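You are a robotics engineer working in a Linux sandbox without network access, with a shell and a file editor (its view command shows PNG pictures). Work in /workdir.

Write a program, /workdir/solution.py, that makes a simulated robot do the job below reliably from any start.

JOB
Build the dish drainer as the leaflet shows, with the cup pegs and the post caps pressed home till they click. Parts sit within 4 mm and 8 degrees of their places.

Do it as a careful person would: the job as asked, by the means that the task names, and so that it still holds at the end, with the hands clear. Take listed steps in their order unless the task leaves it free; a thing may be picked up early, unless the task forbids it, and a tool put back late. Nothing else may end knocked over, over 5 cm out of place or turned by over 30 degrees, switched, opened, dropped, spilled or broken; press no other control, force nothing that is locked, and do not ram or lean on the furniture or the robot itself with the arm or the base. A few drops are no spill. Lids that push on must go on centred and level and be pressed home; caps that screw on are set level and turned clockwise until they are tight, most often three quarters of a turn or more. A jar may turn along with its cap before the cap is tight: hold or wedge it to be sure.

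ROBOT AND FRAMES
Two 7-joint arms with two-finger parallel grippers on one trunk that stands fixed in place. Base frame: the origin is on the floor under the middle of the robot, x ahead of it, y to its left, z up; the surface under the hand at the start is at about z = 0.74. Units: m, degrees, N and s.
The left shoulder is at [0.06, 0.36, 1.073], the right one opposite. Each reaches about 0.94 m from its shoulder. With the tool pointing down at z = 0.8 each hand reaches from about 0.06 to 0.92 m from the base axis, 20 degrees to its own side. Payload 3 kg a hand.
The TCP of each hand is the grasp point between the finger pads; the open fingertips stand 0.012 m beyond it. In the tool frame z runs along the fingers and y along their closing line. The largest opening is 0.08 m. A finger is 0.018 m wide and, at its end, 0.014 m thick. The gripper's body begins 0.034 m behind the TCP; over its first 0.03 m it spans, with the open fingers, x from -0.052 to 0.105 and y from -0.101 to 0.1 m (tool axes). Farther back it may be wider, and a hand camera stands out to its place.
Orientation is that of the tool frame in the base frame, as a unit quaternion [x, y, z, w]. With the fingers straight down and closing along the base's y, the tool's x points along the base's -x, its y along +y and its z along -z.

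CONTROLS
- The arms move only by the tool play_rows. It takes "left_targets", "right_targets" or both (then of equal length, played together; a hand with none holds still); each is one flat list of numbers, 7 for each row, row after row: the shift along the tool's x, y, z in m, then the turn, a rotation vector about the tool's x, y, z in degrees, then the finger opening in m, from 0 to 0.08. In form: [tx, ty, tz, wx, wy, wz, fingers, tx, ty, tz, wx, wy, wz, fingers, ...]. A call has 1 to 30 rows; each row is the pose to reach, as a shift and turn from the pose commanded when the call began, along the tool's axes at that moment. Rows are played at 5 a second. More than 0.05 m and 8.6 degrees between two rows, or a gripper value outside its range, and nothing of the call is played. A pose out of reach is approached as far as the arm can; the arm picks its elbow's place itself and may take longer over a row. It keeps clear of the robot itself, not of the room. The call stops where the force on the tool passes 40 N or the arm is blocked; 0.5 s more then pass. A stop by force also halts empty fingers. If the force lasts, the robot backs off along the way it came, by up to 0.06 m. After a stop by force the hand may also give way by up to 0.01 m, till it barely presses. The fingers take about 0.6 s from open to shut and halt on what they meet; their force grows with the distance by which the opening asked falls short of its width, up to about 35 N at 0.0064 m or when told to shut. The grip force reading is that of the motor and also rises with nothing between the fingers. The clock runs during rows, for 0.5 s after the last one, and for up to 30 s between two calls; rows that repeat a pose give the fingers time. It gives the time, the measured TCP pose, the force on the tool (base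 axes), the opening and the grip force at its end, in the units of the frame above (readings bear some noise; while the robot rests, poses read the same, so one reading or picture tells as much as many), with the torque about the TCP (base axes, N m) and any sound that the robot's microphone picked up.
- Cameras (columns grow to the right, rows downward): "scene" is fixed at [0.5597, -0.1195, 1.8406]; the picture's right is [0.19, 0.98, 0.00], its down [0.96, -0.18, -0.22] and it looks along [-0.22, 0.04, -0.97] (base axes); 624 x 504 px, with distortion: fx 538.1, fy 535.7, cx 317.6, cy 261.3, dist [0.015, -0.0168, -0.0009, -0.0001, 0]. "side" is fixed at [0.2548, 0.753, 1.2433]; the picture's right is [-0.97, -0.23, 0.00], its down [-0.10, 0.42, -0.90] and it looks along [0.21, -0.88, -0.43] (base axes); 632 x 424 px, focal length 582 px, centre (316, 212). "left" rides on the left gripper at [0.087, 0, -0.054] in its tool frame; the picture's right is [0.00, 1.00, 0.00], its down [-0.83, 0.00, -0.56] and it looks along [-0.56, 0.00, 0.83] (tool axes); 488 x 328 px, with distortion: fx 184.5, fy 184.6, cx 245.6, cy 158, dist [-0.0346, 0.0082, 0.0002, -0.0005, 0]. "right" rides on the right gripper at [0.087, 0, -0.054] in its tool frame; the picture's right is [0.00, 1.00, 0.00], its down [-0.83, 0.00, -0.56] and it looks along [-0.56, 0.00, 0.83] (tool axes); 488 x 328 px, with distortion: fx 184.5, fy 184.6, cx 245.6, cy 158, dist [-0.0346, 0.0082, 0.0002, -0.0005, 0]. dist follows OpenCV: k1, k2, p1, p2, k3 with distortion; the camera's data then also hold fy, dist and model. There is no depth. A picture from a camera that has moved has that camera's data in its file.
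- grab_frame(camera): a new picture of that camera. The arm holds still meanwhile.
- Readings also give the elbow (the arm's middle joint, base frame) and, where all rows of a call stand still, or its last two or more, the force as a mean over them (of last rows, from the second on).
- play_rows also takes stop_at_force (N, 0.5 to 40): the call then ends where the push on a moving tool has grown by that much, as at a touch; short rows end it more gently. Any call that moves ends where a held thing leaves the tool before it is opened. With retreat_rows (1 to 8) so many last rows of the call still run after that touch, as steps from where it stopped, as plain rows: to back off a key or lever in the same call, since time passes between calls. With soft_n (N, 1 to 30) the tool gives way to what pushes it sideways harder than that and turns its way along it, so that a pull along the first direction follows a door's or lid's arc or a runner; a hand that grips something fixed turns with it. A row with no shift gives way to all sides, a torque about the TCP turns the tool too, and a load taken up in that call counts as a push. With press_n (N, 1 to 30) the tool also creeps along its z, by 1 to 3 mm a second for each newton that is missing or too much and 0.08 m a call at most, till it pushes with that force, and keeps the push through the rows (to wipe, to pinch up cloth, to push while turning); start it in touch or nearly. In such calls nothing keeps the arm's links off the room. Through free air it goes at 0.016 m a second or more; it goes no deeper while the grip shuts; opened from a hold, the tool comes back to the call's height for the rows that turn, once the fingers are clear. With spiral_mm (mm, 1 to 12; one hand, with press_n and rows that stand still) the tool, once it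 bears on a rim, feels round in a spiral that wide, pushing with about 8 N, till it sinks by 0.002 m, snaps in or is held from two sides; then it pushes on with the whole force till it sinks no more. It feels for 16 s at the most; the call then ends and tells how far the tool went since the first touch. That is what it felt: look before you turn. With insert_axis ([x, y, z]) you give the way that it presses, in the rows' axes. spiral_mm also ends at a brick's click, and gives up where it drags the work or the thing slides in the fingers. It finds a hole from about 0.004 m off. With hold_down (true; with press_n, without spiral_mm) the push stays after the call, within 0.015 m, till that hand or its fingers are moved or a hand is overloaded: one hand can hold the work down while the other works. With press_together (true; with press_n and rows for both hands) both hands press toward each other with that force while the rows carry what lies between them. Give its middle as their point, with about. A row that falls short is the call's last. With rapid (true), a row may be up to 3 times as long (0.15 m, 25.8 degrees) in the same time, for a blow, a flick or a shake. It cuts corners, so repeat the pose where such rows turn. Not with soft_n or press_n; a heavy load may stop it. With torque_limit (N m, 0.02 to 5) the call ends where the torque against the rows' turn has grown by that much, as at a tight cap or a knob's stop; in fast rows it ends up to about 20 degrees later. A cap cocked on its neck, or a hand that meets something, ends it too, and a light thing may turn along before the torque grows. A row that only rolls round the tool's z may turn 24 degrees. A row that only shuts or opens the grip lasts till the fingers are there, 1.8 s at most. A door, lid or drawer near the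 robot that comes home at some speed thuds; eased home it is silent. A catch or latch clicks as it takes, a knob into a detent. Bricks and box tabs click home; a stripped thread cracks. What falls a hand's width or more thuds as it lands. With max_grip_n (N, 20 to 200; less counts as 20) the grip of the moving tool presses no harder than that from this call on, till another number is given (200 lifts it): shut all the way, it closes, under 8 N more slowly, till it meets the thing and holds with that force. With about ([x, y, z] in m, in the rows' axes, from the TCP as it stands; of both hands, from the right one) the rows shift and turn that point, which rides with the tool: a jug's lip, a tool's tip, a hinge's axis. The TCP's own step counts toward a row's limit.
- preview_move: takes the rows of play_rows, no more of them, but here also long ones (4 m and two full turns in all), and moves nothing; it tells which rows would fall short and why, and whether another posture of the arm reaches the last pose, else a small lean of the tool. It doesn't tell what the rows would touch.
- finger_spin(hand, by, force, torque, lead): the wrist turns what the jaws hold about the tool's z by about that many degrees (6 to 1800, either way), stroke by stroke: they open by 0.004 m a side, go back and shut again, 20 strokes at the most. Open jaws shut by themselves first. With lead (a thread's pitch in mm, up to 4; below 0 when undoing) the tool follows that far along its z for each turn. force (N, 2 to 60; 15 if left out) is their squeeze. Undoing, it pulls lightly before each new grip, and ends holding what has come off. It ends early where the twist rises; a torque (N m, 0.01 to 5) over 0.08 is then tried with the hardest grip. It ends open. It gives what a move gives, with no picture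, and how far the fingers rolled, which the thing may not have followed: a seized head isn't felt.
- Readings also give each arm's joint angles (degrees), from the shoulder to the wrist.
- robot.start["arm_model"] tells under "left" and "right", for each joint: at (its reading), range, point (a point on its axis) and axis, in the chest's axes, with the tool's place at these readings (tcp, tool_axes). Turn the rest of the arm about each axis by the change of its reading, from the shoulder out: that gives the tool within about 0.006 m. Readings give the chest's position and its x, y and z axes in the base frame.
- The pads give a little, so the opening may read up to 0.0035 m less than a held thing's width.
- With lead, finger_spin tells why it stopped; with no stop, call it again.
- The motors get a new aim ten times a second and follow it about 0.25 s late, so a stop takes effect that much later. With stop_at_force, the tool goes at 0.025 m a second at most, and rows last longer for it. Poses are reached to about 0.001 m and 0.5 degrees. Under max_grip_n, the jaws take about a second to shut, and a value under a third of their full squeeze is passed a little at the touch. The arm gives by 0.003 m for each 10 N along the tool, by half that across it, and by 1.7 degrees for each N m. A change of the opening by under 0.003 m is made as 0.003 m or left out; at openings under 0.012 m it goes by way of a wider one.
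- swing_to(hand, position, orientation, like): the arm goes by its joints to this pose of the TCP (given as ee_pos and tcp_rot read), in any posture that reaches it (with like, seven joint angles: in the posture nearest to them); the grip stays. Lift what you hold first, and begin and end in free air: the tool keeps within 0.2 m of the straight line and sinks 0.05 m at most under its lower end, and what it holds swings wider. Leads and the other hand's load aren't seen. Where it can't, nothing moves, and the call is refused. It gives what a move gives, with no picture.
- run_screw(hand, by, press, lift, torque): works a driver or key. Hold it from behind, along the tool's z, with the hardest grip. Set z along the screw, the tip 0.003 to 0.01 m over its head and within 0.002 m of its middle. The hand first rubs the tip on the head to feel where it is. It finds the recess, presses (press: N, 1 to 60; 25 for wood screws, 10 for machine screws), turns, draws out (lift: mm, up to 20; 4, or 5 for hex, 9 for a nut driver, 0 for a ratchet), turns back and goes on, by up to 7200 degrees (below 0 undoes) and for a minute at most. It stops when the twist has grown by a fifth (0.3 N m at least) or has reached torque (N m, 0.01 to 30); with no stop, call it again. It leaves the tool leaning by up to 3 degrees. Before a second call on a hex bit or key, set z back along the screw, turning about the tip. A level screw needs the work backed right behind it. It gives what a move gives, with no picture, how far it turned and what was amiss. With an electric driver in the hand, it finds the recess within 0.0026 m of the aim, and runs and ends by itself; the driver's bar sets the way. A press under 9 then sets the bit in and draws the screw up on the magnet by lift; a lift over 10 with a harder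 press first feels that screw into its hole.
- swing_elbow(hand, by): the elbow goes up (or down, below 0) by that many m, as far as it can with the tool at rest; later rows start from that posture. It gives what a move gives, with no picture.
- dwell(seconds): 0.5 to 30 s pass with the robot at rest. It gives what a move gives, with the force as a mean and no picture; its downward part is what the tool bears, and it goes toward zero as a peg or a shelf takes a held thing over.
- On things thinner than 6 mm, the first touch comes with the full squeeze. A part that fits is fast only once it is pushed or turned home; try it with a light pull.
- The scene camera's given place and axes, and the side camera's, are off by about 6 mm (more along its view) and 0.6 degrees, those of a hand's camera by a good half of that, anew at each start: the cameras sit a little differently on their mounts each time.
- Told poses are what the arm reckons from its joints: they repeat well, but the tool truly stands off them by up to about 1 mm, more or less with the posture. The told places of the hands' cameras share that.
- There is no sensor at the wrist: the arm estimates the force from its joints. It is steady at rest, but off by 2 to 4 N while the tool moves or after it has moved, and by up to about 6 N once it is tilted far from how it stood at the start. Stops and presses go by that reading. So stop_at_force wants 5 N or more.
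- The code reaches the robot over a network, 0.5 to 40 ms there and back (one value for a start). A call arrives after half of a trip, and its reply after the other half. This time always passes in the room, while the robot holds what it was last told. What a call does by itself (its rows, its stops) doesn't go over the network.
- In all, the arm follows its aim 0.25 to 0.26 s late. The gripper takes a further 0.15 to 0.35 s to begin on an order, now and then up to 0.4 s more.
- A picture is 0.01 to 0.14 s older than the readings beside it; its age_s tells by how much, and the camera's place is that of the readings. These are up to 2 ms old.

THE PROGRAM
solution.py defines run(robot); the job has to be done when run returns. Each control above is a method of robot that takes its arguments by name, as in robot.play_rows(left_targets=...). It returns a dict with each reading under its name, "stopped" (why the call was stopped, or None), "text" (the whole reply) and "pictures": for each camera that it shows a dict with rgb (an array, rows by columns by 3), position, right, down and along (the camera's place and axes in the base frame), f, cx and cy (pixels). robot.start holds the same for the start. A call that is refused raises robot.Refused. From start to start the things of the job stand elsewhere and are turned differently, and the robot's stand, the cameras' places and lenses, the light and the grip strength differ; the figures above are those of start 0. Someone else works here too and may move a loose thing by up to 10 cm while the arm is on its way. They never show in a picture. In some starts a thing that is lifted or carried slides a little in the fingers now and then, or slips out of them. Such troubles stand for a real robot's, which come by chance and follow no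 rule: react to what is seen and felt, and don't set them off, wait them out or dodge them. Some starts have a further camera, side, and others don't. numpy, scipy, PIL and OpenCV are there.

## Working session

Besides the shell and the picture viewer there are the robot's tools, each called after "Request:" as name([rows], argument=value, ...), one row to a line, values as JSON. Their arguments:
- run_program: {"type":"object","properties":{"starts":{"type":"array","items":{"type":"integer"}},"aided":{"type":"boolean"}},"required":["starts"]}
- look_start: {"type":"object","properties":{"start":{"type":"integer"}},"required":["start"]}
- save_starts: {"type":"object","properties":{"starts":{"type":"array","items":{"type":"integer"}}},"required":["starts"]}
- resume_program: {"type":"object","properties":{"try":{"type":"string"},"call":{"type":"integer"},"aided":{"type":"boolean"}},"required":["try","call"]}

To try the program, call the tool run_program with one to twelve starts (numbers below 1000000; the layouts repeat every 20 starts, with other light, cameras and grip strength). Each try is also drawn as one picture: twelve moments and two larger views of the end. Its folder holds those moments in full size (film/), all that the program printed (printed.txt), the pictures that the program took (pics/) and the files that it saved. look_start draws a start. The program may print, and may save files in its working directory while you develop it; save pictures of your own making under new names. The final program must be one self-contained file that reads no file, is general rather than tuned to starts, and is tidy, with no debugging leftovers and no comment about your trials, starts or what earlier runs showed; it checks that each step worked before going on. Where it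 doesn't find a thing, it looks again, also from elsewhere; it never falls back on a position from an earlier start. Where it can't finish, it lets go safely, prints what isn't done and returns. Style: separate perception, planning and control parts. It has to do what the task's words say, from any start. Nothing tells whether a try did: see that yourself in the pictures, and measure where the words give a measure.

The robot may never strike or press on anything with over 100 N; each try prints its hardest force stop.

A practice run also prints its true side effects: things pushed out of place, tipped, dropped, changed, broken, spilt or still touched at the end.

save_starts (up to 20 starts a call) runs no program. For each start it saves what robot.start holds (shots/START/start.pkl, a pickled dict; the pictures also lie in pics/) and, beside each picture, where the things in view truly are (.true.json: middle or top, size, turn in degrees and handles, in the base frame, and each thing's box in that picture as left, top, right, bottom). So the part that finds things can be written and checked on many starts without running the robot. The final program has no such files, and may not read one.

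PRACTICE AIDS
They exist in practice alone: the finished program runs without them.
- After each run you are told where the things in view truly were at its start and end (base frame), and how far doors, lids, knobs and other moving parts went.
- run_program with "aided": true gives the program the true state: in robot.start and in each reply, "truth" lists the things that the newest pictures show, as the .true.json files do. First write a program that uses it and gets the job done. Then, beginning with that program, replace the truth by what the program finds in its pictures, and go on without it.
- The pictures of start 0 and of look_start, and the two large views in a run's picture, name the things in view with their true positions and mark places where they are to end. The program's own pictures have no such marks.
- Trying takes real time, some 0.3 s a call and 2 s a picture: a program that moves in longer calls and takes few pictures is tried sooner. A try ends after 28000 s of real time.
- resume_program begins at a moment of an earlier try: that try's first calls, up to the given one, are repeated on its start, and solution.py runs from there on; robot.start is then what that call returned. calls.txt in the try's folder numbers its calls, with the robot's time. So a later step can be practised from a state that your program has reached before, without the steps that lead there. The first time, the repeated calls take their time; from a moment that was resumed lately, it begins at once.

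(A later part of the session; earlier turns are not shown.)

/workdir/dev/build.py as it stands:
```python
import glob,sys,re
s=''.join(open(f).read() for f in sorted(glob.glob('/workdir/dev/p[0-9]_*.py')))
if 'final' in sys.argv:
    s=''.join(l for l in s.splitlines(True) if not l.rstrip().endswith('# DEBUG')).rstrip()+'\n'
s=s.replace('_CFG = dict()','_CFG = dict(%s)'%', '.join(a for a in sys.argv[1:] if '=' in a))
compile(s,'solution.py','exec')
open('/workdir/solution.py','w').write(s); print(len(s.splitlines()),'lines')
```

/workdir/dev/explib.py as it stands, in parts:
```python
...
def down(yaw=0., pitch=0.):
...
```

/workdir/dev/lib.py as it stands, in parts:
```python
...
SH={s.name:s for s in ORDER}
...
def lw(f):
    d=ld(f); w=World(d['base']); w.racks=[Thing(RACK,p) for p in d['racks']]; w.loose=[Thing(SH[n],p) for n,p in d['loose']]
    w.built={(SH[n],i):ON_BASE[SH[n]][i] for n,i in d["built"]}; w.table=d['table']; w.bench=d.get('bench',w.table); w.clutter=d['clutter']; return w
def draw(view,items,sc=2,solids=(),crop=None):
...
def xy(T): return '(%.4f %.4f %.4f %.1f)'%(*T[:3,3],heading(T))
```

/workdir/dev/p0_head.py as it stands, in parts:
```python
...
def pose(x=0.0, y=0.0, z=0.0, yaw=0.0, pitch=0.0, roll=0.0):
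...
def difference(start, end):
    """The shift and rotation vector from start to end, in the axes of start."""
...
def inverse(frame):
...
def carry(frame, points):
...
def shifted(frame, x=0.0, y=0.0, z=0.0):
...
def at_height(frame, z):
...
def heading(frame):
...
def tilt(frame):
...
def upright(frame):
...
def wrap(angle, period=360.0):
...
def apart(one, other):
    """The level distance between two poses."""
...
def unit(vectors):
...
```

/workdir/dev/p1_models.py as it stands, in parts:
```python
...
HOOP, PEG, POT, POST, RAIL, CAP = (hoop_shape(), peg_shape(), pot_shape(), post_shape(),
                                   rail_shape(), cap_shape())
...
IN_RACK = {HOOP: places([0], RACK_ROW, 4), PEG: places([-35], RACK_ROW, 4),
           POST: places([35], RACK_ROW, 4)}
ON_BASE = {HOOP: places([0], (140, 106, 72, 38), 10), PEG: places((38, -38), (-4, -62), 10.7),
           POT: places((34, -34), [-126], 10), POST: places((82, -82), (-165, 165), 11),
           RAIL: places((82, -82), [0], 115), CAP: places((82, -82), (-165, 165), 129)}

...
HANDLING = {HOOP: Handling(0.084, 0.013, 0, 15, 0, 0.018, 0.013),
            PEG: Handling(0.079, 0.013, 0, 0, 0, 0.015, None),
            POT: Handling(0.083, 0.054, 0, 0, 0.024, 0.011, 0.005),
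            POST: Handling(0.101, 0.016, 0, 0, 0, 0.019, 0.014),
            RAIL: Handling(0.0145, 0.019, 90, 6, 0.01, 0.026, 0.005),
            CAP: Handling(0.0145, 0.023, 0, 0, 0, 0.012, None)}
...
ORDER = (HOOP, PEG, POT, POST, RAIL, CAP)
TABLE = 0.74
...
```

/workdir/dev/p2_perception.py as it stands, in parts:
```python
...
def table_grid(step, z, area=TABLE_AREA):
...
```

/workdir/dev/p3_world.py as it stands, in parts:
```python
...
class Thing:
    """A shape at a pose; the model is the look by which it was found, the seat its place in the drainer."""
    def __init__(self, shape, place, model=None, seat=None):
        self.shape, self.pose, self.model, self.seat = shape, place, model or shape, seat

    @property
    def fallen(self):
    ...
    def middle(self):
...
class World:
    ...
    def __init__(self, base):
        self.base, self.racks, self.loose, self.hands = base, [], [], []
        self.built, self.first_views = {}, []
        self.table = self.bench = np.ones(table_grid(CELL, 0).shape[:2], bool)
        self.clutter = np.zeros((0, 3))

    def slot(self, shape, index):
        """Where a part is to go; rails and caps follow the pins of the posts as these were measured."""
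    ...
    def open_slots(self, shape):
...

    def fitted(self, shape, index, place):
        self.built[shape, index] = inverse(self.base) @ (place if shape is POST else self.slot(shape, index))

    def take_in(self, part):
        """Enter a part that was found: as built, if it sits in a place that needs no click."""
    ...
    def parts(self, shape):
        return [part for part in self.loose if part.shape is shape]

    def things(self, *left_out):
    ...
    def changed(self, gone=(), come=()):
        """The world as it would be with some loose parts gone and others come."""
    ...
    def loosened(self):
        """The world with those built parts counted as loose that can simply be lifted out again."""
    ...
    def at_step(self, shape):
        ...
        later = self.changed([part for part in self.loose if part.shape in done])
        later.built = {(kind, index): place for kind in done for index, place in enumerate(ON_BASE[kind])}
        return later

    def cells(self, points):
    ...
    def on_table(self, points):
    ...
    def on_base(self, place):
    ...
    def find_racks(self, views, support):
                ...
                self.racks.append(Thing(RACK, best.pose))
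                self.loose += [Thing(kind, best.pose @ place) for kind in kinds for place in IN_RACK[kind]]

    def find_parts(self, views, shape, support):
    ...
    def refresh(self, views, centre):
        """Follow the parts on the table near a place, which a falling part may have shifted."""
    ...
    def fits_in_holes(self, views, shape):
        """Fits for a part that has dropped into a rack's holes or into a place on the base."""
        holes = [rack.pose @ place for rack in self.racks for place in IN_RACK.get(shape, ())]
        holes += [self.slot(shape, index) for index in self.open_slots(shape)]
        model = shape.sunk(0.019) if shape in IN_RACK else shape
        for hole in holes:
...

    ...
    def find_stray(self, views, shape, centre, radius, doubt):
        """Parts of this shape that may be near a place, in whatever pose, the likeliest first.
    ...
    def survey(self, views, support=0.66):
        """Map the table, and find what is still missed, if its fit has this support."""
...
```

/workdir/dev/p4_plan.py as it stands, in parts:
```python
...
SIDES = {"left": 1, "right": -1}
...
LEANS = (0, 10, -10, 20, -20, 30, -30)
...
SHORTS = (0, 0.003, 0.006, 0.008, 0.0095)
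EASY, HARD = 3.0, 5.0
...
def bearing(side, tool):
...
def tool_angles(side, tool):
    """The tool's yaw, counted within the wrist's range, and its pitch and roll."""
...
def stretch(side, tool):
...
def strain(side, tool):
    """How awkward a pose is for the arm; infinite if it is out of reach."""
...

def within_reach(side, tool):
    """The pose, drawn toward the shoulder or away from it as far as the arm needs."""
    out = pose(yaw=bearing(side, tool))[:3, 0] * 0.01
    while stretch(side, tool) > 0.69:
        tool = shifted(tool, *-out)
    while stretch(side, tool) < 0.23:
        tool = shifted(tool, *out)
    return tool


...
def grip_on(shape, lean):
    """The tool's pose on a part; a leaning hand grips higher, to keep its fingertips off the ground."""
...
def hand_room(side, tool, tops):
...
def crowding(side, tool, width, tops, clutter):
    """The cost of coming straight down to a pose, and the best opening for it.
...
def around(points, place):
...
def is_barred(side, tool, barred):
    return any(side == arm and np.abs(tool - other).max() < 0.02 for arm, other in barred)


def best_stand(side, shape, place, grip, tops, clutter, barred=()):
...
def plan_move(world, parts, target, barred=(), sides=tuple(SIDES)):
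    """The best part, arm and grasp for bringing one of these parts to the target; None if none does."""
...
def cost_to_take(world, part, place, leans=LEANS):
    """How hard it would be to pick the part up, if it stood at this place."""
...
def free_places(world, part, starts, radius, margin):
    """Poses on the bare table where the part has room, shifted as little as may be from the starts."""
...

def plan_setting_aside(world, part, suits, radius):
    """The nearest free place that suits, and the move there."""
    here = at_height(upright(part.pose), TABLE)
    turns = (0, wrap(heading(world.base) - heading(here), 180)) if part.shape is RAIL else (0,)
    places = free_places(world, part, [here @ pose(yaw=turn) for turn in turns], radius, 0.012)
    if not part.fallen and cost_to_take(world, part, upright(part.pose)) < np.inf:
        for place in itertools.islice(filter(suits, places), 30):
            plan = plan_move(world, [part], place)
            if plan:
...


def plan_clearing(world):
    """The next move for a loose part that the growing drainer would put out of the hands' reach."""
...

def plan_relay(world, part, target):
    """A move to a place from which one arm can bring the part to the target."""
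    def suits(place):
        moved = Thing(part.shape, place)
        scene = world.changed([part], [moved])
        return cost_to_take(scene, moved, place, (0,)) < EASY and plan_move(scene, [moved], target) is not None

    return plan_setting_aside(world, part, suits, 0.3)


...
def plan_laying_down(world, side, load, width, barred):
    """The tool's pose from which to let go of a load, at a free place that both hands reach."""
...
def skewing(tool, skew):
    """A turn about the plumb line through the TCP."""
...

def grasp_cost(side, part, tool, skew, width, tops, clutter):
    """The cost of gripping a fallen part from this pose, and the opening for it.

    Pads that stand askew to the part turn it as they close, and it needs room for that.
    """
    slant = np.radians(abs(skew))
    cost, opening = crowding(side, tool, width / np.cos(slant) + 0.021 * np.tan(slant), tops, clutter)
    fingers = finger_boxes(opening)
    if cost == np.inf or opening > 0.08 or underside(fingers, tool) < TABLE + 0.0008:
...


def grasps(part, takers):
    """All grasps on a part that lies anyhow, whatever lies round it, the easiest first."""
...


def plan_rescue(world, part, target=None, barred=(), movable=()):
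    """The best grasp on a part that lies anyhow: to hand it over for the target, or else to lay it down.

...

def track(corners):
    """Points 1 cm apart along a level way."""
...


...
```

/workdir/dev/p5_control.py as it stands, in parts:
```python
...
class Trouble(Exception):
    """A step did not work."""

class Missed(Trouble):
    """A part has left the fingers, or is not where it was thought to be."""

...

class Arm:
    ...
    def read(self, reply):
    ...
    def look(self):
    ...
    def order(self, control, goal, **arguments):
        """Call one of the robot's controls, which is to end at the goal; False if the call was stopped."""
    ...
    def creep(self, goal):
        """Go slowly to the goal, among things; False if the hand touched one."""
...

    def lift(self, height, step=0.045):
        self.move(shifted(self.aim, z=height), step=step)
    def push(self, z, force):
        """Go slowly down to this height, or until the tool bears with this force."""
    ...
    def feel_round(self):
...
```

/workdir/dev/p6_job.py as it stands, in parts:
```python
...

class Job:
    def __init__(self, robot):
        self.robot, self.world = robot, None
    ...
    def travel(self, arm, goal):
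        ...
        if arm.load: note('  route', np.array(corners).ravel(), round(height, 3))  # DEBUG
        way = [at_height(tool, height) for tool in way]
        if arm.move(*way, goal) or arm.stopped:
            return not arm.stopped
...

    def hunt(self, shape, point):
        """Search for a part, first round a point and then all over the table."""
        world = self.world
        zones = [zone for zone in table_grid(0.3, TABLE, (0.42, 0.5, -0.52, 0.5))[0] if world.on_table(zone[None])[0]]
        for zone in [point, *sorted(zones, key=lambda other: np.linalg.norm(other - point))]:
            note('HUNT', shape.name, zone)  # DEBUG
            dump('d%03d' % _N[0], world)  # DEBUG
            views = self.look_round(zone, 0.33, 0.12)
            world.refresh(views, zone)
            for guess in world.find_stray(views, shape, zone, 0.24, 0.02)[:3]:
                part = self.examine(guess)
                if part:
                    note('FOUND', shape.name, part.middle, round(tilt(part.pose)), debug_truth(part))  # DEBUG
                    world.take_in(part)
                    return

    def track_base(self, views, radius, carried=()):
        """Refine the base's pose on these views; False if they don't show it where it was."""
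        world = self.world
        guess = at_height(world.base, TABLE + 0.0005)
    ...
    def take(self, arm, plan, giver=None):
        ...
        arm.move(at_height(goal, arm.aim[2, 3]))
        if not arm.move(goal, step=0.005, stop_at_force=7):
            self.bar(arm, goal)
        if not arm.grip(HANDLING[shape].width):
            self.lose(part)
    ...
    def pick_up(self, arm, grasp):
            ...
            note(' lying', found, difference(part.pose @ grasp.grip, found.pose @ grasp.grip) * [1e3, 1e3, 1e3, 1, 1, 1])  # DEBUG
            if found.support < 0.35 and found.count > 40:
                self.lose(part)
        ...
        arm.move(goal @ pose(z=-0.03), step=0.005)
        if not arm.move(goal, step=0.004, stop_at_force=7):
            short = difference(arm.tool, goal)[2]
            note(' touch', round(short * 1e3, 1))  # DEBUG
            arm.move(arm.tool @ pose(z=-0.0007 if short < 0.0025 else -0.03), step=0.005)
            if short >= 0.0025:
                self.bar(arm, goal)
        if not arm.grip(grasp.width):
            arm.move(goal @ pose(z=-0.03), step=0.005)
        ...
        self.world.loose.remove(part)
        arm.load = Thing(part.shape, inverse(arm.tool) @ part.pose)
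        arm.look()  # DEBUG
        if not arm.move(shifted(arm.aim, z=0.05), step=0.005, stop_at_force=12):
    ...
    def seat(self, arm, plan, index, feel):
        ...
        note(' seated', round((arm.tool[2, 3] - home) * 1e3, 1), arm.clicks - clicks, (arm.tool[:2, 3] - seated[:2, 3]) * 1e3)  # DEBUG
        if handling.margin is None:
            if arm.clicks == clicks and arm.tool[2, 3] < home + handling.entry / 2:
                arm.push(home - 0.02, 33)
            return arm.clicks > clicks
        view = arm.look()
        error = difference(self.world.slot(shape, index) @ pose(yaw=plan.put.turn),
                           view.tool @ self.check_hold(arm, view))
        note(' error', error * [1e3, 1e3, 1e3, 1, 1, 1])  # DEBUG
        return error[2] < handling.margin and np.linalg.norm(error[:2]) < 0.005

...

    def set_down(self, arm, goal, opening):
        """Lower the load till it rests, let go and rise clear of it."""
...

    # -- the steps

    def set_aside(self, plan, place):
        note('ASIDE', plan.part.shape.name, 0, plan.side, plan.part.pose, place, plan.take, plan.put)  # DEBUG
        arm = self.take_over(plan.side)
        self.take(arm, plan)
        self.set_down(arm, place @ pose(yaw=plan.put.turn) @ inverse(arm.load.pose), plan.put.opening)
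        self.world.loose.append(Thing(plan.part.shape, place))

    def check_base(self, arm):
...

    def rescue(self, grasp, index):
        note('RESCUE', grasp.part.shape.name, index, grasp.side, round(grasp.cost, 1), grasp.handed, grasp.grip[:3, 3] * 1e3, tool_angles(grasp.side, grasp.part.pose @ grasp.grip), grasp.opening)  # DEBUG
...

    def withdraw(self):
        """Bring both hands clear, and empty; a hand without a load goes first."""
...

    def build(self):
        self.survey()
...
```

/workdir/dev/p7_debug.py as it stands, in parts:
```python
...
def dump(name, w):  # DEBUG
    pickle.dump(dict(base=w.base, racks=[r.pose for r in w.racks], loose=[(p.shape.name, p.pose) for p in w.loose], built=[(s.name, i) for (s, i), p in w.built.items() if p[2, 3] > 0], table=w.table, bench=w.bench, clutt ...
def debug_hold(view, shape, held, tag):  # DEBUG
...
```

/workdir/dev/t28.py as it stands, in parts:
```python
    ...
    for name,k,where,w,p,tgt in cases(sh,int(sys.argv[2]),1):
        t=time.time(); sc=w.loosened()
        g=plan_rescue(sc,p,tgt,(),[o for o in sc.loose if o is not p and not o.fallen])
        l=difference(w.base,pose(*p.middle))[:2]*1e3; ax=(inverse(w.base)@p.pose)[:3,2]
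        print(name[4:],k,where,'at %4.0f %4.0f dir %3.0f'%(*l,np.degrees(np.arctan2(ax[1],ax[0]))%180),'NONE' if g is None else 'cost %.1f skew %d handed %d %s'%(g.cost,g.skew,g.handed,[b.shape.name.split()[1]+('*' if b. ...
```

```bash
cd /workdir/dev; python3 - <<'E'
from sub import sub
# ---- world
sub('p3_world.py','''        self.built, self.first_views = {}, []
''','''        self.built, self.holes, self.first_views = {}, {}, []
''')
sub('p3_world.py','''        self.shape, self.pose, self.model, self.seat = shape, place, model or shape, seat
''','''        self.shape, self.pose, self.model, self.seat = shape, place, model or shape, seat
        self.trapped = self.hopeless = False
''')
sub('p3_world.py','''        return [part for part in self.loose if part.shape is shape]
''','''        return [part for part in self.loose if part.shape is shape and not part.hopeless]

    def strays(self, shape):
        """The parts to be retrieved before another one of this shape is fitted."""
        return [part for part in self.loose if not part.hopeless and (
            part.trapped or (part.fallen and (part.shape is shape or self.on_base(pose(*part.middle)))))]
''')
sub('p3_world.py','''        later.built = {(kind, index): place for kind in done for index, place in enumerate(ON_BASE[kind])}
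''','''        later.built = {(kind, index): place for kind in done for index, place in enumerate(ON_BASE[kind])}
        later.built.update(self.built)
''')
sub('p3_world.py','''                self.loose += [Thing(kind, best.pose @ place) for kind in kinds for place in IN_RACK[kind]]
''','''                parts = [Thing(kind, best.pose @ place) for kind in kinds for place in IN_RACK[kind]]
                self.holes.update({kind: [part.pose for part in parts] for kind in kinds})
                self.loose += parts
''')
sub('p3_world.py','''        holes = [rack.pose @ place for rack in self.racks for place in IN_RACK.get(shape, ())]
        holes += [self.slot(shape, index) for index in self.open_slots(shape)]
''','''        holes = self.free_holes(shape) + [self.slot(shape, index) for index in self.open_slots(shape)]
''')
sub('p3_world.py','''    def fitted(self, shape, index, place):''','''    def free_holes(self, shape):
        return [hole for hole in self.holes.get(shape, ())
                if all(part.fallen or apart(hole, part.pose) > 0.01 for part in self.loose)]

    def fitted(self, shape, index, place):''')
# ---- planning
sub('p4_plan.py','''def within_reach(side, tool):
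    """The pose, drawn toward the shoulder or away from it as far as the arm needs."""
    out = pose(yaw=bearing(side, tool))[:3, 0] * 0.01
    while stretch(side, tool) > 0.69:
        tool = shifted(tool, *-out)
    while stretch(side, tool) < 0.23:
''','''def within_reach(side, tool, reserve=0.025):
    """The pose, drawn toward the shoulder or away from it as far as the arm needs."""
    out = pose(yaw=bearing(side, tool))[:3, 0] * 0.01
    while stretch(side, tool) > 0.715 - reserve:
        tool = shifted(tool, *-out)
    while stretch(side, tool) < 0.205 + reserve:
''')
sub('p4_plan.py','''    return any(side == arm and np.abs(tool - other).max() < 0.02 for arm, other in barred)
''','''    return any(side == arm and (np.abs(tool - other) < (0.15, 0.15, 0.15, 0.01)).all() for arm, other in barred)
''')
sub('p4_plan.py','''def plan_relay(world, part, target):
    """A move to a place from which one arm can bring the part to the target."""
    def suits(place):
        moved = Thing(part.shape, place)
        scene = world.changed([part], [moved])
        return cost_to_take(scene, moved, place, (0,)) < EASY and plan_move(scene, [moved], target) is not None

    return plan_setting_aside(world, part, suits, 0.3)
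''','''def plan_relay(world, part, target):
    """A move to a place from which one arm can bring the part to the target."""
    def suits(place):
        moved = Thing(part.shape, place)
        scene = world.changed([part], [moved])
        return cost_to_take(scene, moved, place, (0,)) < EASY and plan_move(scene, [moved], target) is not None

    return plan_setting_aside(world, part, suits, 0.3)
''')
sub('p4_plan.py','''def plan_setting_aside(world, part, suits, radius):
    """The nearest free place that suits, and the move there."""
    here = at_height(upright(part.pose), TABLE)
    turns = (0, wrap(heading(world.base) - heading(here), 180)) if part.shape is RAIL else (0,)
    places = free_places(world, part, [here @ pose(yaw=turn) for turn in turns], radius, 0.012)
''','''def plan_setting_aside(world, part, suits, radius):
    """The nearest free place that suits, on the table or in the part's rack, and the move there."""
    here = at_height(upright(part.pose), TABLE)
    turns = (0, wrap(heading(world.base) - heading(here), 180)) if part.shape is RAIL else (0,)
    places = free_places(world, part, [here @ pose(yaw=turn) for turn in turns], radius, 0.012)
    if part.shape in IN_RACK:
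        places = sorted(world.free_holes(part.shape), key=lambda hole: apart(hole, here))
''')
sub('p4_plan.py','''def track(corners):''','''def plan_stowing(world, blocker, grasp):
    """A move that takes a blocker out of a grasp's way, to where it can be picked up again."""
    def suits(place):
        tops = Thing(blocker.shape, place).tops
        return (hindrance(grasp, tops) < EASY
                and cost_to_take(world.changed([grasp.part]), blocker, place) < HARD)

    return plan_setting_aside(world, blocker, suits, 0.3)


def plan_retrieval(world, part, target, barred):
    """The grasp on a stray part and, if something stands in its way, the move that has to come first."""
    scene = world.loosened()
    movable = [other for other in scene.loose if other is not part and not (other.fallen or other.hopeless)]
    while (grasp := plan_rescue(scene, part, target, barred, movable)) and grasp.blockers:
        for blocker in sorted(grasp.blockers, key=lambda other: -other.middle[2]):
            if move := plan_stowing(scene, blocker, grasp):
                return grasp, move
        movable = [other for other in movable if other not in grasp.blockers]
    return grasp, None


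def track(corners):''')
sub('p4_plan.py','''def grasp_cost(side, part, tool, skew, width, tops, clutter):
    """The cost of gripping a fallen part from this pose, and the opening for it.

    Pads that stand askew to the part turn it as they close, and it needs room for that.
    """
    slant = np.radians(abs(skew))
    cost, opening = crowding(side, tool, width / np.cos(slant) + 0.021 * np.tan(slant), tops, clutter)
''','''def grasp_cost(grasp, tops, clutter):
    """The cost of a grasp among these points, and the opening for it.

    Pads that stand askew to the part turn it as they close, and it needs room for that.
    """
    part, skew, slant = grasp.part, grasp.skew, np.radians(abs(grasp.skew))
    tool = part.pose @ grasp.grip
    cost, opening = crowding(grasp.side, tool, grasp.width / np.cos(slant) + 0.021 * np.tan(slant), tops, clutter)
''')
sub('p4_plan.py','''def grasps(part, takers):''','''def hindrance(grasp, tops):
    """What these points add to the cost of a grasp."""
    return grasp_cost(grasp, tops, tops[:0])[0] - grasp_cost(grasp, tops[:0], tops[:0])[0]


def grasps(part, takers):''')
s=open('p4_plan.py').read()
a=s.index('def plan_rescue('); b=s.index('def plan_stowing(')
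s=s[:a]+'''def takers_for(world, part, target, barred):
    """The arms that could bring a part down on the target."""
    tops = world.tops(part)
    return [side for side in SIDES if target is not None and any(
        best_stand(side, part.shape, target, grip_on(part.shape, lean), tops, tops[:0], barred).cost < np.inf
        for lean in LEANS)]


def plan_rescue(world, part, target, barred, movable):
    """The best grasp on a part that lies anyhow: to hand it over for the target, or else to lay it down.

    The grasp names those of the movable things that have to be taken out of its way first.
    """
    tops, clutter = around(world.tops(part, *movable), part.pose), around(world.clutter, part.pose)
    others = {other: near for other in movable if len(near := around(other.tops, part.pose))}
    best, least = None, np.inf
    for full in grasps(part, takers_for(world, part, target, barred)):
        if full.cost >= least:
            break
        if hand_room(full.side, part.pose @ full.grip @ pose(z=-SHORTS[-1]), tops) < 0.003:
            continue
        for short in SHORTS:
            grasp = full._replace(grip=full.grip @ pose(z=-short))
            cost = full.cost + short * 150 + strain(grasp.side, part.pose @ grasp.grip)
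            if cost >= least or is_barred(grasp.side, part.pose @ grasp.grip, barred):
                break
            if cost + grasp_cost(grasp, tops, clutter)[0] < least:
                blockers = [other for other, near in others.items() if hindrance(grasp, near) > HARD]
                staying = np.concatenate([tops] + [near for other, near in others.items() if other not in blockers])
                more, opening = grasp_cost(grasp, staying, clutter)
                cost += more + 10 * len(blockers)
                if cost < least:
                    best, least = grasp._replace(cost=cost, opening=opening, blockers=blockers), cost
    return best


'''+s[b:]
open('p4_plan.py','w').write(s)

# ---- control
sub('p5_control.py','''class Missed(Trouble):''','''class Stuck(Exception):
    """The job cannot be finished."""


class Missed(Trouble):''')
sub('p5_control.py','''    def lift(self, height, step=0.045):''','''    def close_in(self, goal, tolerance):
        """Bring the open fingers round a part; False, and back out, if they touch more than this short of it."""
        start = self.aim
        if self.move(goal, step=0.0045, stop_at_force=7):
            return True
        note(' touch', (self.tool - goal)[:3, 3] * 1e3)  # DEBUG
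        there = np.linalg.norm((self.tool - goal)[:3, 3]) < tolerance
        self.move(shifted(self.tool, *0.0007 * unit((start - goal)[:3, 3])) if there else start, step=0.005)
        return there

    def lift(self, height, step=0.045):''')

# ---- job
sub('p6_job.py','''        way = [at_height(tool, height) for tool in way]
''','''        way = [within_reach(arm.side, at_height(tool, height), 0) for tool in way]
''')
sub('p6_job.py','''        if not arm.move(goal, step=0.005, stop_at_force=7):
            self.bar(arm, goal)
        if not arm.grip(HANDLING[shape].width):''','''        if not arm.close_in(goal, 0.004):
            self.bar(arm, goal)
        if not arm.grip(HANDLING[shape].width):''')
sub('p6_job.py','''        if not arm.move(goal, step=0.004, stop_at_force=7):
            short = difference(arm.tool, goal)[2]
            note(' touch', round(short * 1e3, 1))  # DEBUG
            arm.move(arm.tool @ pose(z=-0.0007 if short < 0.0025 else -0.03), step=0.005)
            if short >= 0.0025:
                self.bar(arm, goal)
''','''        if not arm.close_in(goal, 0.0025):
            self.bar(arm, goal)
''')
sub('p6_job.py','if found.support < 0.35 and found.count > 40:','if found.support < 0.4 and found.count > 40:')
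sub('p6_job.py','''        arm.load = Thing(part.shape, inverse(arm.tool) @ part.pose)
''','''        arm.load = Thing(part.shape, inverse(arm.tool) @ skewing(arm.tool, grasp.skew) @ part.pose)
''')
sub('p6_job.py','''        if handling.margin is None:
            if arm.clicks == clicks and arm.tool[2, 3] < home + handling.entry / 2:
                arm.push(home - 0.02, 33)
            return arm.clicks > clicks
''','''        if handling.margin is None:
            if arm.clicks == clicks and arm.tool[2, 3] < home + handling.entry / 2:
                if apart(arm.tool, seated) < 0.003:
                    arm.push(home - 0.02, 33)
                if arm.clicks == clicks and arm.tool[2, 3] < home + 0.001:
                    arm.origin = None
                    raise Trouble(f"a {shape.name} has turned in the fingers")
            return arm.clicks > clicks
''')
s=open('p6_job.py').read()
a=s.index('    def hunt(self'); b=s.index('    def track_base(')
s=s[:a]+'''    def hunt(self, shape, point):
        """Search for a part: round a point, then all over the table, and then all again from nearer."""
        world = self.world
        for height, step, area in ((0.33, 0.3, (0.42, 0.5, -0.52, 0.5)), (0.25, 0.22, (0.37, 0.6, -0.6, 0.52))):
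            zones = table_grid(step, TABLE, area).reshape(-1, 3)
            zones = sorted(zones[world.on_table(zones)], key=lambda zone: np.linalg.norm(zone - point))
            for zone in [point, *zones]:
                note('HUNT', shape.name, zone)  # DEBUG
                dump('d%03d' % _N[0], world)  # DEBUG
                views = self.look_round(zone, height, 0.4 * step)
                world.refresh(views, zone)
                for guess in world.find_stray(views, shape, zone, 0.8 * step, 0.02)[:3]:
                    if part := self.examine(guess):
                        note('FOUND', shape.name, part.middle, round(tilt(part.pose)), debug_truth(part))  # DEBUG
                        world.take_in(part)
                        return
        raise Stuck(f"no further {shape.name} was found that the hands can get at")

'''+s[b:]
a=s.index('    def set_down(self'); b=s.index('    # -- the steps')
s=s[:a]+'''    def set_down(self, arm, goal, opening, into_holes):
        """Lower the load till it rests, let go and rise clear of it."""
        height, rest = arm.load.shape.height, goal[2, 3]
        there = self.travel(arm, self.over_all(arm, shifted(goal, z=0.1))) and arm.creep(shifted(goal, z=0.03))
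        if there:
            arm.push(rest - 0.002, 6)
            if into_holes and arm.tool[2, 3] > rest + 0.006:
                arm.feel_round()
                arm.push(rest - 0.002, 6)
        if not there or arm.tool[2, 3] > rest + (0.006 if into_holes else 0.03):
            arm.origin = None
            self.bar(arm, goal)
        arm.release(opening)
        arm.look()  # DEBUG
        arm.lift(height + 0.03, step=0.015)

    def lay_down(self, arm):
        """Let go of the load in its rack or else at a free place, where it is to be looked for again."""
        load, goal = arm.load, arm.origin
        if goal is None:
            goal = plan_laying_down(self.world, arm.side, load, arm.width, self.barred)
        if goal is None:
            raise Trouble(f"there is no room to lay a {load.shape.name} down")
        note('LAY', load.shape.name, goal, tool_angles(arm.side, goal), round(tilt(goal @ load.pose)))  # DEBUG
        self.set_down(arm, goal, arm.width + 0.016, goal is arm.origin)
        self.missed.append((load.shape, carry(goal, load.middle)))

'''+s[b:]
a=s.index('    def rescue(self'); b=s.index('    def withdraw(')
s=s[:a]+'''    def retrieve(self, part, index):
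        """Get at a part that lies badly, and fit it if its place is given; or clear the way for that."""
        target = None if index is None else self.world.slot(part.shape, index)
        grasp, move = plan_retrieval(self.world, part, target, self.barred)
        if grasp is None:
            part.hopeless = True
            note('HOPELESS', part.shape.name, part.middle)  # DEBUG
            raise Missed(part.shape, part.middle)
        note('RESCUE', part.shape.name, index, grasp.side, round(grasp.cost, 1), grasp.handed, 'skew', grasp.skew, [b.shape.name for b in grasp.blockers], grasp.grip[:3, 3] * 1e3, tool_angles(grasp.side, part.pose @ grasp.grip), grasp.opening)  # DEBUG
        if move:
            part.trapped = True
            self.set_aside(*move)
            return
        arm = self.take_over(grasp.side)
        self.pick_up(arm, grasp)
        if grasp.handed:
            self.hand_over(arm, index)
        else:
            self.lay_down(arm)

    def step(self, shape):
        """Do the next thing toward fitting a part of this shape."""
        world = self.world
        index, parts = world.open_slots(shape)[0], world.parts(shape)
        target = world.slot(shape, index)
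        if self.missed:
            self.hunt(*self.missed.pop())
        elif strays := world.strays(shape):
            self.retrieve(strays[0], index if strays[0].shape is shape else None)
        elif not parts:
            self.hunt(shape, world.base[:3, 3])
        elif move := plan_clearing(world):
            self.set_aside(*move)
        elif plan := plan_move(world, parts, target, self.barred):
            self.install(plan, index)
        elif move := plan_relay(world, parts[0], target):
            self.set_aside(*move)
        else:
            self.retrieve(parts[0], index)

'''+s[b:]
a=s.index('    def build(self')
s=s[:a]+'''    def undone(self):
        """How many parts of each shape are still to be fitted, in the leaflet's order."""
        counts = {shape: len(self.world.open_slots(shape) if self.world else ON_BASE[shape]) for shape in ORDER}
        return {shape: count for shape, count in counts.items() if count}

    def build(self):
        self.survey()
        for _ in range(MOST_STEPS):
            if not self.undone():
                return
            try:
                self.step(next(iter(self.undone())))
            except Trouble as trouble:
                self.record(trouble)
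                self.withdraw()
        raise Stuck("too many steps went wrong")


def run(robot):
    job = Job(robot)
    try:
        job.build()
    except (Trouble, Stuck) as reason:
        print(f"Gave up: {reason}.")
        print("Not fitted:", ", ".join(f"{count} x {shape.name}" for shape, count in job.undone().items()))
    job.withdraw()
'''
open('p6_job.py','w').write(s)
sub('p6_job.py','''class Job:
''','''MOST_STEPS = 90


class Job:
''')
sub('p6_job.py','''        arm = self.take_over(plan.side)
        self.take(arm, plan)
        self.set_down(arm, place @ pose(yaw=plan.put.turn) @ inverse(arm.load.pose), plan.put.opening)
        self.world.loose.append(Thing(plan.part.shape, place))
''','''        arm, part = self.take_over(plan.side), plan.part
        if part.seat in self.world.built:
            del self.world.built[part.seat]
            self.world.loose.append(part)
        self.take(arm, plan)
        goal = place @ pose(yaw=plan.put.turn) @ inverse(arm.load.pose)
        self.set_down(arm, goal, plan.put.opening, part.shape in IN_RACK)
        self.world.loose.append(Thing(part.shape, place))
''')
sub('p1_models.py','CAP: places((82, -82), (-165, 165), 129)}','CAP: places((82, -82), (-165, 165), 129)}')
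sub('p7_debug.py',"table=w.table,","holes={s.name: h for s, h in w.holes.items()}, table=w.table,")
sub('lib.py',"w.table=d['table'];","w.holes={SH[n]:h for n,h in d.get('holes',{}).items()} or {k:[r.pose@p for kk in ks for p in IN_RACK[kk]] for r,ks in zip(w.racks,((HOOP,),(PEG,POST))) for k in ks}; w.table=d['table'];")
sub('ev.py',"'NUDGE'","'HOPELESS','NUDGE'")
sub('t28.py',"sc=w.loosened()\n        g=plan_rescue(sc,p,tgt,(),[o for o in sc.loose if o is not p and not o.fallen])","g,mv=plan_retrieval(w,p,tgt,())")
sub('t28.py',"'%.0fs'%","mv and (mv[0].part.shape.name,mv[0].side,round(mv[0].cost,1),xy(mv[1])),'%.0fs'%")
E
export OMP_NUM_THREADS=1; (timeout 550 python3 t28.py 'cup peg' 30 > o1.txt &  timeout 550 python3 t28.py 'post cap' 50 > o2.txt; wait); for f in o1.txt o2.txt; do wc -l $f; grep -v "skew 0 handed . \[\]" $f; done
```

```text
30 o1.txt
start9 0 way at  -87  -20 dir 101 cost 6.9 skew -15 handed 1 [] None 3s
start9 3 way at  -54  376 dir 103 cost 13.2 skew 30 handed 1 [] None 13s
start15 2 way at  -76  208 dir  59 cost 14.3 skew 0 handed 1 ['hoop*'] ('plate hoop', 'right', np.float64(8.0), '(0.5166 -0.4505 0.7440 -179.8)') 82s
start17 0 slot at   48  -10 dir  38 cost 12.6 skew 15 handed 0 [] None 46s
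start18 0 way at   17   -8 dir 136 cost 26.8 skew -15 handed 0 ['hoop*'] ('plate hoop', 'right', np.float64(2.5), '(0.6148 -0.3022 0.7440 -179.8)') 22s
start17 1 way at -124  302 dir 106 cost 8.6 skew -15 handed 1 [] None 6s
50 o2.txt
start9 0 way at   32  203 dir 171 NONE None 14s
start17 2 slot at  114  155 dir  31 NONE None 2s
start18 3 way at   77  209 dir 133 NONE None 4s
start8 0 slot at  112 -161 dir  83 NONE None 3s
start17 1 way at -126   16 dir 175 cost 17.5 skew 0 handed 0 ['rail*'] ('side rail', 'left', np.float64(5.3), '(0.3523 -0.1573 0.7400 -3.4)') 10s
start17 1 slot at -114 -211 dir  16 cost 35.3 skew 45 handed 0 ['rail*'] ('side rail', 'left', np.float64(3.6), '(0.3573 -0.1373 0.7400 -3.4)') 3s
start15 1 slot at  -87 -195 dir  80 NONE None 3s
start15 1 way at  -77 -215 dir  83 NONE None 2s
start8 1 way at -111  -10 dir  83 cost 16.7 skew 0 handed 0 ['rail*'] ('side rail', 'right', np.float64(5.0), '(0.4471 -0.0246 0.7400 -4.8)') 52s
start19 0 way at    4  -48 dir 131 NONE None 3s
start17 1 slot at -130 -102 dir  31 cost 27.9 skew 0 handed 0 ['rail*'] ('side rail', 'left', np.float64(1.7), '(0.3473 -0.1373 0.7400 -3.4)') 6s
start18 3 way at  -99  209 dir 133 NONE None 2s
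start9 0 slot at  146 -184 dir 130 cost 20.5 skew -30 handed 0 [] None 2s
start13 0 way at   -5  164 dir  16 cost 66.8 skew -30 handed 0 ['hoop*', 'hoop*', 'hoop*', 'rail*', 'rail*'] ('side rail', 'left', np.float64(3.7), '(0.3282 -0.1280 0.7400 -1.2)') 6s
start18 2 slot at  112  149 dir 133 NONE None 3s
start19 2 slot at   67  214 dir 131 NONE None 3s
start13 3 slot at -131  163 dir  16 NONE None 3s
start8 1 way at  -57  -29 dir  83 NONE None 3s
start15 0 way at   57  157 dir  80 NONE None 2s
start9 1 slot at -113 -172 dir 171 NONE None 3s
start9 3 slot at -130  144 dir 171 NONE None 3s
start17 2 slot at  114  180 dir  31 NONE None 3s
start18 1 way at -118  122 dir 133 cost 31.6 skew 0 handed 0 ['rail*'] ('side rail', 'left', np.float64(3.8), '(0.4587 -0.0572 0.7400 0.7)') 10s
start8 1 way at  -58  -76 dir  83 NONE None 4s
start15 1 slot at -113 -167 dir  77 NONE None 2s
start9 3 slot at    7  164 dir 166 NONE None 2s
start9 2 way at   30  206 dir 171 cost 31.5 skew 0 handed 0 ['hoop*'] ('plate hoop', 'right', np.float64(6.4), '(0.5647 -0.5432 0.7440 0.2)') 5s
```

```bash
cd /workdir; python3 dev/build.py peg=0.5 post=0.3 most=3 far=1.2 seed=1
```

```text
2308 lines
```

Request:
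run_program(starts=[0,2,4,7,12,14], aided=true)

```text
start 0: the program ran to its end; ended at 1586 s after 715 calls; force stops 0; side effects: none; picture: runs/024_start0/film.png
truly, at the start (base frame, m): drainer base middle [0.497, -0.105, 0.755], turned -91.0 degrees; plate hoop middle [0.516, -0.351, 0.791], turned -90.0 degrees; corner post middle [0.536, 0.269, 0.809], turned -90.0 degrees; plate hoop middle [0.516, -0.397, 0.791], turned -90.0 degrees; corner post middle [0.536, 0.223, 0.809], turned -90.0 degrees; plate hoop middle [0.516, -0.443, 0.791], turned -90.0 degrees; corner post middle [0.536, 0.177, 0.809], turned -90.0 degrees; plate hoop middle [0.516, -0.489, 0.791], turned -90.0 degrees; corner post middle [0.536, 0.131, 0.809], turned -90.0 degrees; cutlery pot middle [0.367, -0.387, 0.79], turned -129.0 degrees; side rail middle [0.293, -0.209, 0.747], turned -87.0 degrees; cutlery pot middle [0.418, -0.504, 0.79], turned 91.0 degrees; side rail middle [0.338, -0.111, 0.747], turned -91.0 degrees; cup peg middle [0.466, 0.269, 0.792], turned -90.0 degrees; post cap middle [0.371, 0.18, 0.749], turned -102.0 degrees; cup peg middle [0.466, 0.223, 0.792], turned -90.0 degrees
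truly, at the end (base frame, m): drainer base middle [0.498, -0.105, 0.755], turned -91.0 degrees; plate hoop middle [0.501, 0.035, 0.797], turned -91.0 degrees; corner post middle [0.419, 0.062, 0.816], turned -106.0 degrees; plate hoop middle [0.5, 0.004, 0.797], turned -91.0 degrees; corner post middle [0.583, 0.058, 0.816], turned -136.0 degrees; plate hoop middle [0.499, -0.033, 0.797], turned -91.0 degrees; corner post middle [0.412, -0.268, 0.816], turned -150.0 degrees; plate hoop middle [0.498, -0.067, 0.797], turned -91.0 degrees; corner post middle [0.576, -0.271, 0.816], turned -151.0 degrees; cutlery pot middle [0.529, -0.231, 0.8], turned -115.0 degrees; side rail middle [0.416, -0.103, 0.862], turned -91.0 degrees; cutlery pot middle [0.461, -0.23, 0.8], turned -150.0 degrees; side rail middle [0.579, -0.107, 0.862], turned -91.0 degrees; cup peg middle [0.536, -0.11, 0.799], turned -106.0 degrees; post cap middle [0.412, -0.268, 0.878], turned -169.0 degrees; cup peg middle [0.459, -0.108, 0.799], turned 72.0 degrees

start 2: the program ran to its end; ended at 1463 s after 454 calls; force stops 1, the hardest at 40 N; side effects: none; picture: runs/024_start2/film.png
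truly, at the start (base frame, m): drainer base middle [0.5, -0.155, 0.755], turned -85.0 degrees; plate hoop middle [0.516, -0.401, 0.791], turned -90.0 degrees; corner post middle [0.536, 0.219, 0.809], turned -90.0 degrees; plate hoop middle [0.516, -0.447, 0.791], turned -90.0 degrees; corner post middle [0.536, 0.173, 0.809], turned -90.0 degrees; plate hoop middle [0.516, -0.493, 0.791], turned -90.0 degrees; corner post middle [0.536, 0.127, 0.809], turned -90.0 degrees; plate hoop middle [0.516, -0.539, 0.791], turned -90.0 degrees; corner post middle [0.536, 0.081, 0.809], turned -90.0 degrees; cutlery pot middle [0.379, -0.404, 0.79], turned 0.0 degrees; side rail middle [0.29, -0.201, 0.747], turned -95.0 degrees; cutlery pot middle [0.648, -0.465, 0.79], turned 160.0 degrees; side rail middle [0.355, -0.139, 0.747], turned -89.0 degrees; cup peg middle [0.466, 0.219, 0.792], turned -90.0 degrees; post cap middle [0.369, 0.093, 0.749], turned -127.0 degrees; cup peg middle [0.466, 0.173, 0.792], turned -90.0 degrees
truly, at the end (base frame, m): drainer base middle [0.509, -0.163, 0.755], turned -86.0 degrees; plate hoop middle [0.498, -0.024, 0.797], turned -86.0 degrees; corner post middle [0.536, 0.219, 0.809], turned -90.0 degrees; plate hoop middle [0.501, -0.059, 0.797], turned -86.0 degrees; corner post middle [0.536, 0.173, 0.809], turned -90.0 degrees; plate hoop middle [0.516, -0.446, 0.791], turned -90.0 degrees; corner post middle [0.536, 0.127, 0.809], turned -90.0 degrees; plate hoop middle [0.515, -0.403, 0.791], turned -90.0 degrees; corner post middle [0.536, 0.081, 0.809], turned -90.0 degrees; cutlery pot middle [0.379, -0.404, 0.79], turned 0.0 degrees; side rail middle [0.29, -0.201, 0.747], turned -95.0 degrees; cutlery pot middle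 [0.648, -0.465, 0.79], turned 160.0 degrees; side rail middle [0.344, -0.14, 0.747], turned -85.0 degrees; cup peg middle [0.562, -0.112, 0.758], turned -179.0 degrees; post cap middle [0.369, 0.093, 0.749], turned -127.0 degrees; cup peg middle [0.466, 0.173, 0.792], turned -90.0 degrees
Gave up: no further cup peg was found that the hands can get at.
Not fitted: 2 x plate hoop, 4 x cup peg, 2 x cutlery pot, 4 x corner post, 2 x side rail, 4 x post cap

start 4: the program ran to its end; ended at 1484 s after 470 calls; force stops 1, the hardest at 40 N; side effects: none; picture: runs/024_start4/film.png
truly, at the start (base frame, m): drainer base middle [0.514, -0.183, 0.755], turned -91.0 degrees; plate hoop middle [0.516, -0.401, 0.791], turned -90.0 degrees; corner post middle [0.536, 0.219, 0.809], turned -90.0 degrees; plate hoop middle [0.516, -0.447, 0.791], turned -90.0 degrees; corner post middle [0.536, 0.173, 0.809], turned -90.0 degrees; plate hoop middle [0.516, -0.493, 0.791], turned -90.0 degrees; corner post middle [0.536, 0.127, 0.809], turned -90.0 degrees; plate hoop middle [0.516, -0.539, 0.791], turned -90.0 degrees; corner post middle [0.536, 0.081, 0.809], turned -90.0 degrees; cutlery pot middle [0.354, -0.404, 0.79], turned 86.0 degrees; side rail middle [0.295, -0.224, 0.747], turned -91.0 degrees; cutlery pot middle [0.32, -0.498, 0.79], turned 68.0 degrees; side rail middle [0.341, -0.115, 0.747], turned -89.0 degrees; cup peg middle [0.466, 0.219, 0.792], turned -90.0 degrees; post cap middle [0.408, 0.106, 0.749], turned -18.0 degrees; cup peg middle [0.466, 0.173, 0.792], turned -90.0 degrees
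truly, at the end (base frame, m): drainer base middle [0.514, -0.183, 0.755], turned -91.0 degrees; plate hoop middle [0.516, -0.04, 0.797], turned -91.0 degrees; corner post middle [0.536, 0.219, 0.809], turned -90.0 degrees; plate hoop middle [0.515, -0.077, 0.797], turned -91.0 degrees; corner post middle [0.536, 0.173, 0.809], turned -90.0 degrees; plate hoop middle [0.515, -0.111, 0.797], turned -91.0 degrees; corner post middle [0.536, 0.127, 0.809], turned -90.0 degrees; plate hoop middle [0.514, -0.145, 0.797], turned -91.0 degrees; corner post middle [0.536, 0.081, 0.809], turned -90.0 degrees; cutlery pot middle [0.354, -0.404, 0.79], turned 86.0 degrees; side rail middle [0.295, -0.224, 0.747], turned -91.0 degrees; cutlery pot middle [0.32, -0.498, 0.79], turned 68.0 degrees; side rail middle [0.341, -0.115, 0.747], turned -89.0 degrees; cup peg middle [0.281, 0.043, 0.748], turned 9.0 degrees; post cap middle [0.408, 0.106, 0.749], turned -18.0 degrees; cup peg middle [0.466, 0.173, 0.792], turned -90.0 degrees
Gave up: no further cup peg was found that the hands can get at.
Not fitted: 4 x cup peg, 2 x cutlery pot, 4 x corner post, 2 x side rail, 4 x post cap

start 7: the program ran to its end; ended at 2663 s after 1149 calls; force stops 0; side effects: none; picture: runs/024_start7/film.png
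truly, at the start (base frame, m): drainer base middle [0.497, -0.096, 0.755], turned -85.0 degrees; plate hoop middle [0.516, -0.351, 0.791], turned -90.0 degrees; corner post middle [0.536, 0.269, 0.809], turned -90.0 degrees; plate hoop middle [0.516, -0.397, 0.791], turned -90.0 degrees; corner post middle [0.536, 0.223, 0.809], turned -90.0 degrees; plate hoop middle [0.516, -0.443, 0.791], turned -90.0 degrees; corner post middle [0.536, 0.177, 0.809], turned -90.0 degrees; plate hoop middle [0.516, -0.489, 0.791], turned -90.0 degrees; corner post middle [0.536, 0.131, 0.809], turned -90.0 degrees; cutlery pot middle [0.403, -0.408, 0.79], turned -88.0 degrees; side rail middle [0.311, -0.085, 0.747], turned -92.0 degrees; cutlery pot middle [0.355, -0.49, 0.79], turned 128.0 degrees; side rail middle [0.353, -0.11, 0.747], turned -90.0 degrees; cup peg middle [0.466, 0.269, 0.792], turned -90.0 degrees; post cap middle [0.362, 0.132, 0.749], turned -160.0 degrees; cup peg middle [0.466, 0.223, 0.792], turned -90.0 degrees
truly, at the end (base frame, m): drainer base middle [0.497, -0.096, 0.755], turned -85.0 degrees; plate hoop middle [0.493, -0.059, 0.797], turned -84.0 degrees; corner post middle [0.4, 0.06, 0.816], turned -99.0 degrees; plate hoop middle [0.49, -0.025, 0.797], turned -84.0 degrees; corner post middle [0.563, 0.075, 0.816], turned -129.0 degrees; plate hoop middle [0.487, 0.012, 0.797], turned -85.0 degrees; corner post middle [0.431, -0.268, 0.816], turned -144.0 degrees; plate hoop middle [0.483, 0.043, 0.797], turned -85.0 degrees; corner post middle [0.594, -0.253, 0.816], turned -144.0 degrees; cutlery pot middle [0.543, -0.219, 0.8], turned -68.0 degrees; side rail middle [0.579, -0.088, 0.862], turned -85.0 degrees; cutlery pot middle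 [0.475, -0.226, 0.8], turned 134.0 degrees; side rail middle [0.415, -0.104, 0.862], turned -85.0 degrees; cup peg middle [0.535, -0.097, 0.799], turned -100.0 degrees; post cap middle [0.563, 0.075, 0.878], turned -179.0 degrees; cup peg middle [0.459, -0.104, 0.799], turned -32.0 degrees

start 12: the program ran to its end; ended at 2154 s after 722 calls; force stops 0; side effects: none; picture: runs/024_start12/film.png
truly, at the start (base frame, m): drainer base middle [0.508, -0.158, 0.755], turned -95.0 degrees; plate hoop middle [0.516, -0.401, 0.791], turned -90.0 degrees; corner post middle [0.536, 0.219, 0.809], turned -90.0 degrees; plate hoop middle [0.516, -0.447, 0.791], turned -90.0 degrees; corner post middle [0.536, 0.173, 0.809], turned -90.0 degrees; plate hoop middle [0.516, -0.493, 0.791], turned -90.0 degrees; corner post middle [0.536, 0.127, 0.809], turned -90.0 degrees; plate hoop middle [0.516, -0.539, 0.791], turned -90.0 degrees; corner post middle [0.536, 0.081, 0.809], turned -90.0 degrees; cutlery pot middle [0.322, -0.437, 0.79], turned -18.0 degrees; side rail middle [0.29, -0.153, 0.747], turned -89.0 degrees; cutlery pot middle [0.347, -0.542, 0.79], turned -2.0 degrees; side rail middle [0.354, -0.202, 0.747], turned -91.0 degrees; cup peg middle [0.466, 0.219, 0.792], turned -90.0 degrees; post cap middle [0.578, 0.086, 0.749], turned -18.0 degrees; cup peg middle [0.466, 0.173, 0.792], turned -90.0 degrees
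truly, at the end (base frame, m): drainer base middle [0.508, -0.158, 0.755], turned -95.0 degrees; plate hoop middle [0.52, -0.019, 0.797], turned -95.0 degrees; corner post middle [0.571, 0.064, 0.754], turned -23.0 degrees; plate hoop middle [0.517, -0.053, 0.797], turned -95.0 degrees; corner post middle [0.631, -0.055, 0.748], turned -177.0 degrees; plate hoop middle [0.514, -0.086, 0.797], turned -95.0 degrees; corner post middle [0.412, -0.316, 0.816], turned -154.0 degrees; plate hoop middle [0.511, -0.12, 0.797], turned -95.0 degrees; corner post middle [0.576, -0.329, 0.816], turned -34.0 degrees; cutlery pot middle [0.463, -0.281, 0.8], turned 143.0 degrees; side rail middle [0.29, -0.153, 0.747], turned -89.0 degrees; cutlery pot middle [0.531, -0.287, 0.8], turned 24.0 degrees; side rail middle [0.35, -0.203, 0.747], turned -91.0 degrees; cup peg middle [0.546, -0.166, 0.799], turned -110.0 degrees; post cap middle [0.567, 0.094, 0.749], turned -10.0 degrees; cup peg middle [0.465, -0.217, 0.799], turned -110.0 degrees
Gave up: no further corner post was found that the hands can get at.
Not fitted: 2 x corner post, 2 x side rail, 4 x post cap

start 14: the program ran to its end; ended at 1794 s after 619 calls; force stops 1, the hardest at 40 N; side effects: none; picture: runs/024_start14/film.png
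truly, at the start (base frame, m): drainer base middle [0.488, -0.271, 0.755], turned -90.0 degrees; plate hoop middle [0.516, -0.501, 0.791], turned -90.0 degrees; corner post middle [0.536, 0.119, 0.809], turned -90.0 degrees; plate hoop middle [0.516, -0.547, 0.791], turned -90.0 degrees; corner post middle [0.536, 0.073, 0.809], turned -90.0 degrees; plate hoop middle [0.516, -0.593, 0.791], turned -90.0 degrees; corner post middle [0.536, 0.027, 0.809], turned -90.0 degrees; plate hoop middle [0.516, -0.639, 0.791], turned -90.0 degrees; corner post middle [0.536, -0.019, 0.809], turned -90.0 degrees; cutlery pot middle [0.358, -0.518, 0.79], turned -96.0 degrees; side rail middle [0.287, -0.223, 0.747], turned -91.0 degrees; cutlery pot middle [0.318, -0.597, 0.79], turned -79.0 degrees; side rail middle [0.352, -0.293, 0.747], turned -91.0 degrees; cup peg middle [0.466, 0.119, 0.792], turned -90.0 degrees; post cap middle [0.394, -0.016, 0.749], turned 43.0 degrees; cup peg middle [0.466, 0.073, 0.792], turned -90.0 degrees
truly, at the end (base frame, m): drainer base middle [0.488, -0.271, 0.755], turned -90.0 degrees; plate hoop middle [0.489, -0.132, 0.797], turned -90.0 degrees; corner post middle [0.536, 0.119, 0.809], turned -90.0 degrees; plate hoop middle [0.488, -0.166, 0.797], turned -90.0 degrees; corner post middle [0.536, 0.073, 0.809], turned -90.0 degrees; plate hoop middle [0.488, -0.2, 0.797], turned -90.0 degrees; corner post middle [0.536, 0.027, 0.809], turned -90.0 degrees; plate hoop middle [0.489, -0.234, 0.797], turned -90.0 degrees; corner post middle [0.536, -0.019, 0.809], turned -90.0 degrees; cutlery pot middle [0.358, -0.518, 0.79], turned -96.0 degrees; side rail middle [0.287, -0.223, 0.747], turned -91.0 degrees; cutlery pot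 middle [0.318, -0.597, 0.79], turned -79.0 degrees; side rail middle [0.335, -0.233, 0.747], turned -90.0 degrees; cup peg middle [0.466, 0.119, 0.792], turned -90.0 degrees; post cap middle [0.394, -0.016, 0.749], turned 43.0 degrees; cup peg middle [0.629, -0.285, 0.748], turned -147.0 degrees
Gave up: no further cup peg was found that the hands can get at.
Not fitted: 2 x cup peg, 2 x cutlery pot, 4 x corner post, 2 x side rail, 4 x post cap
```

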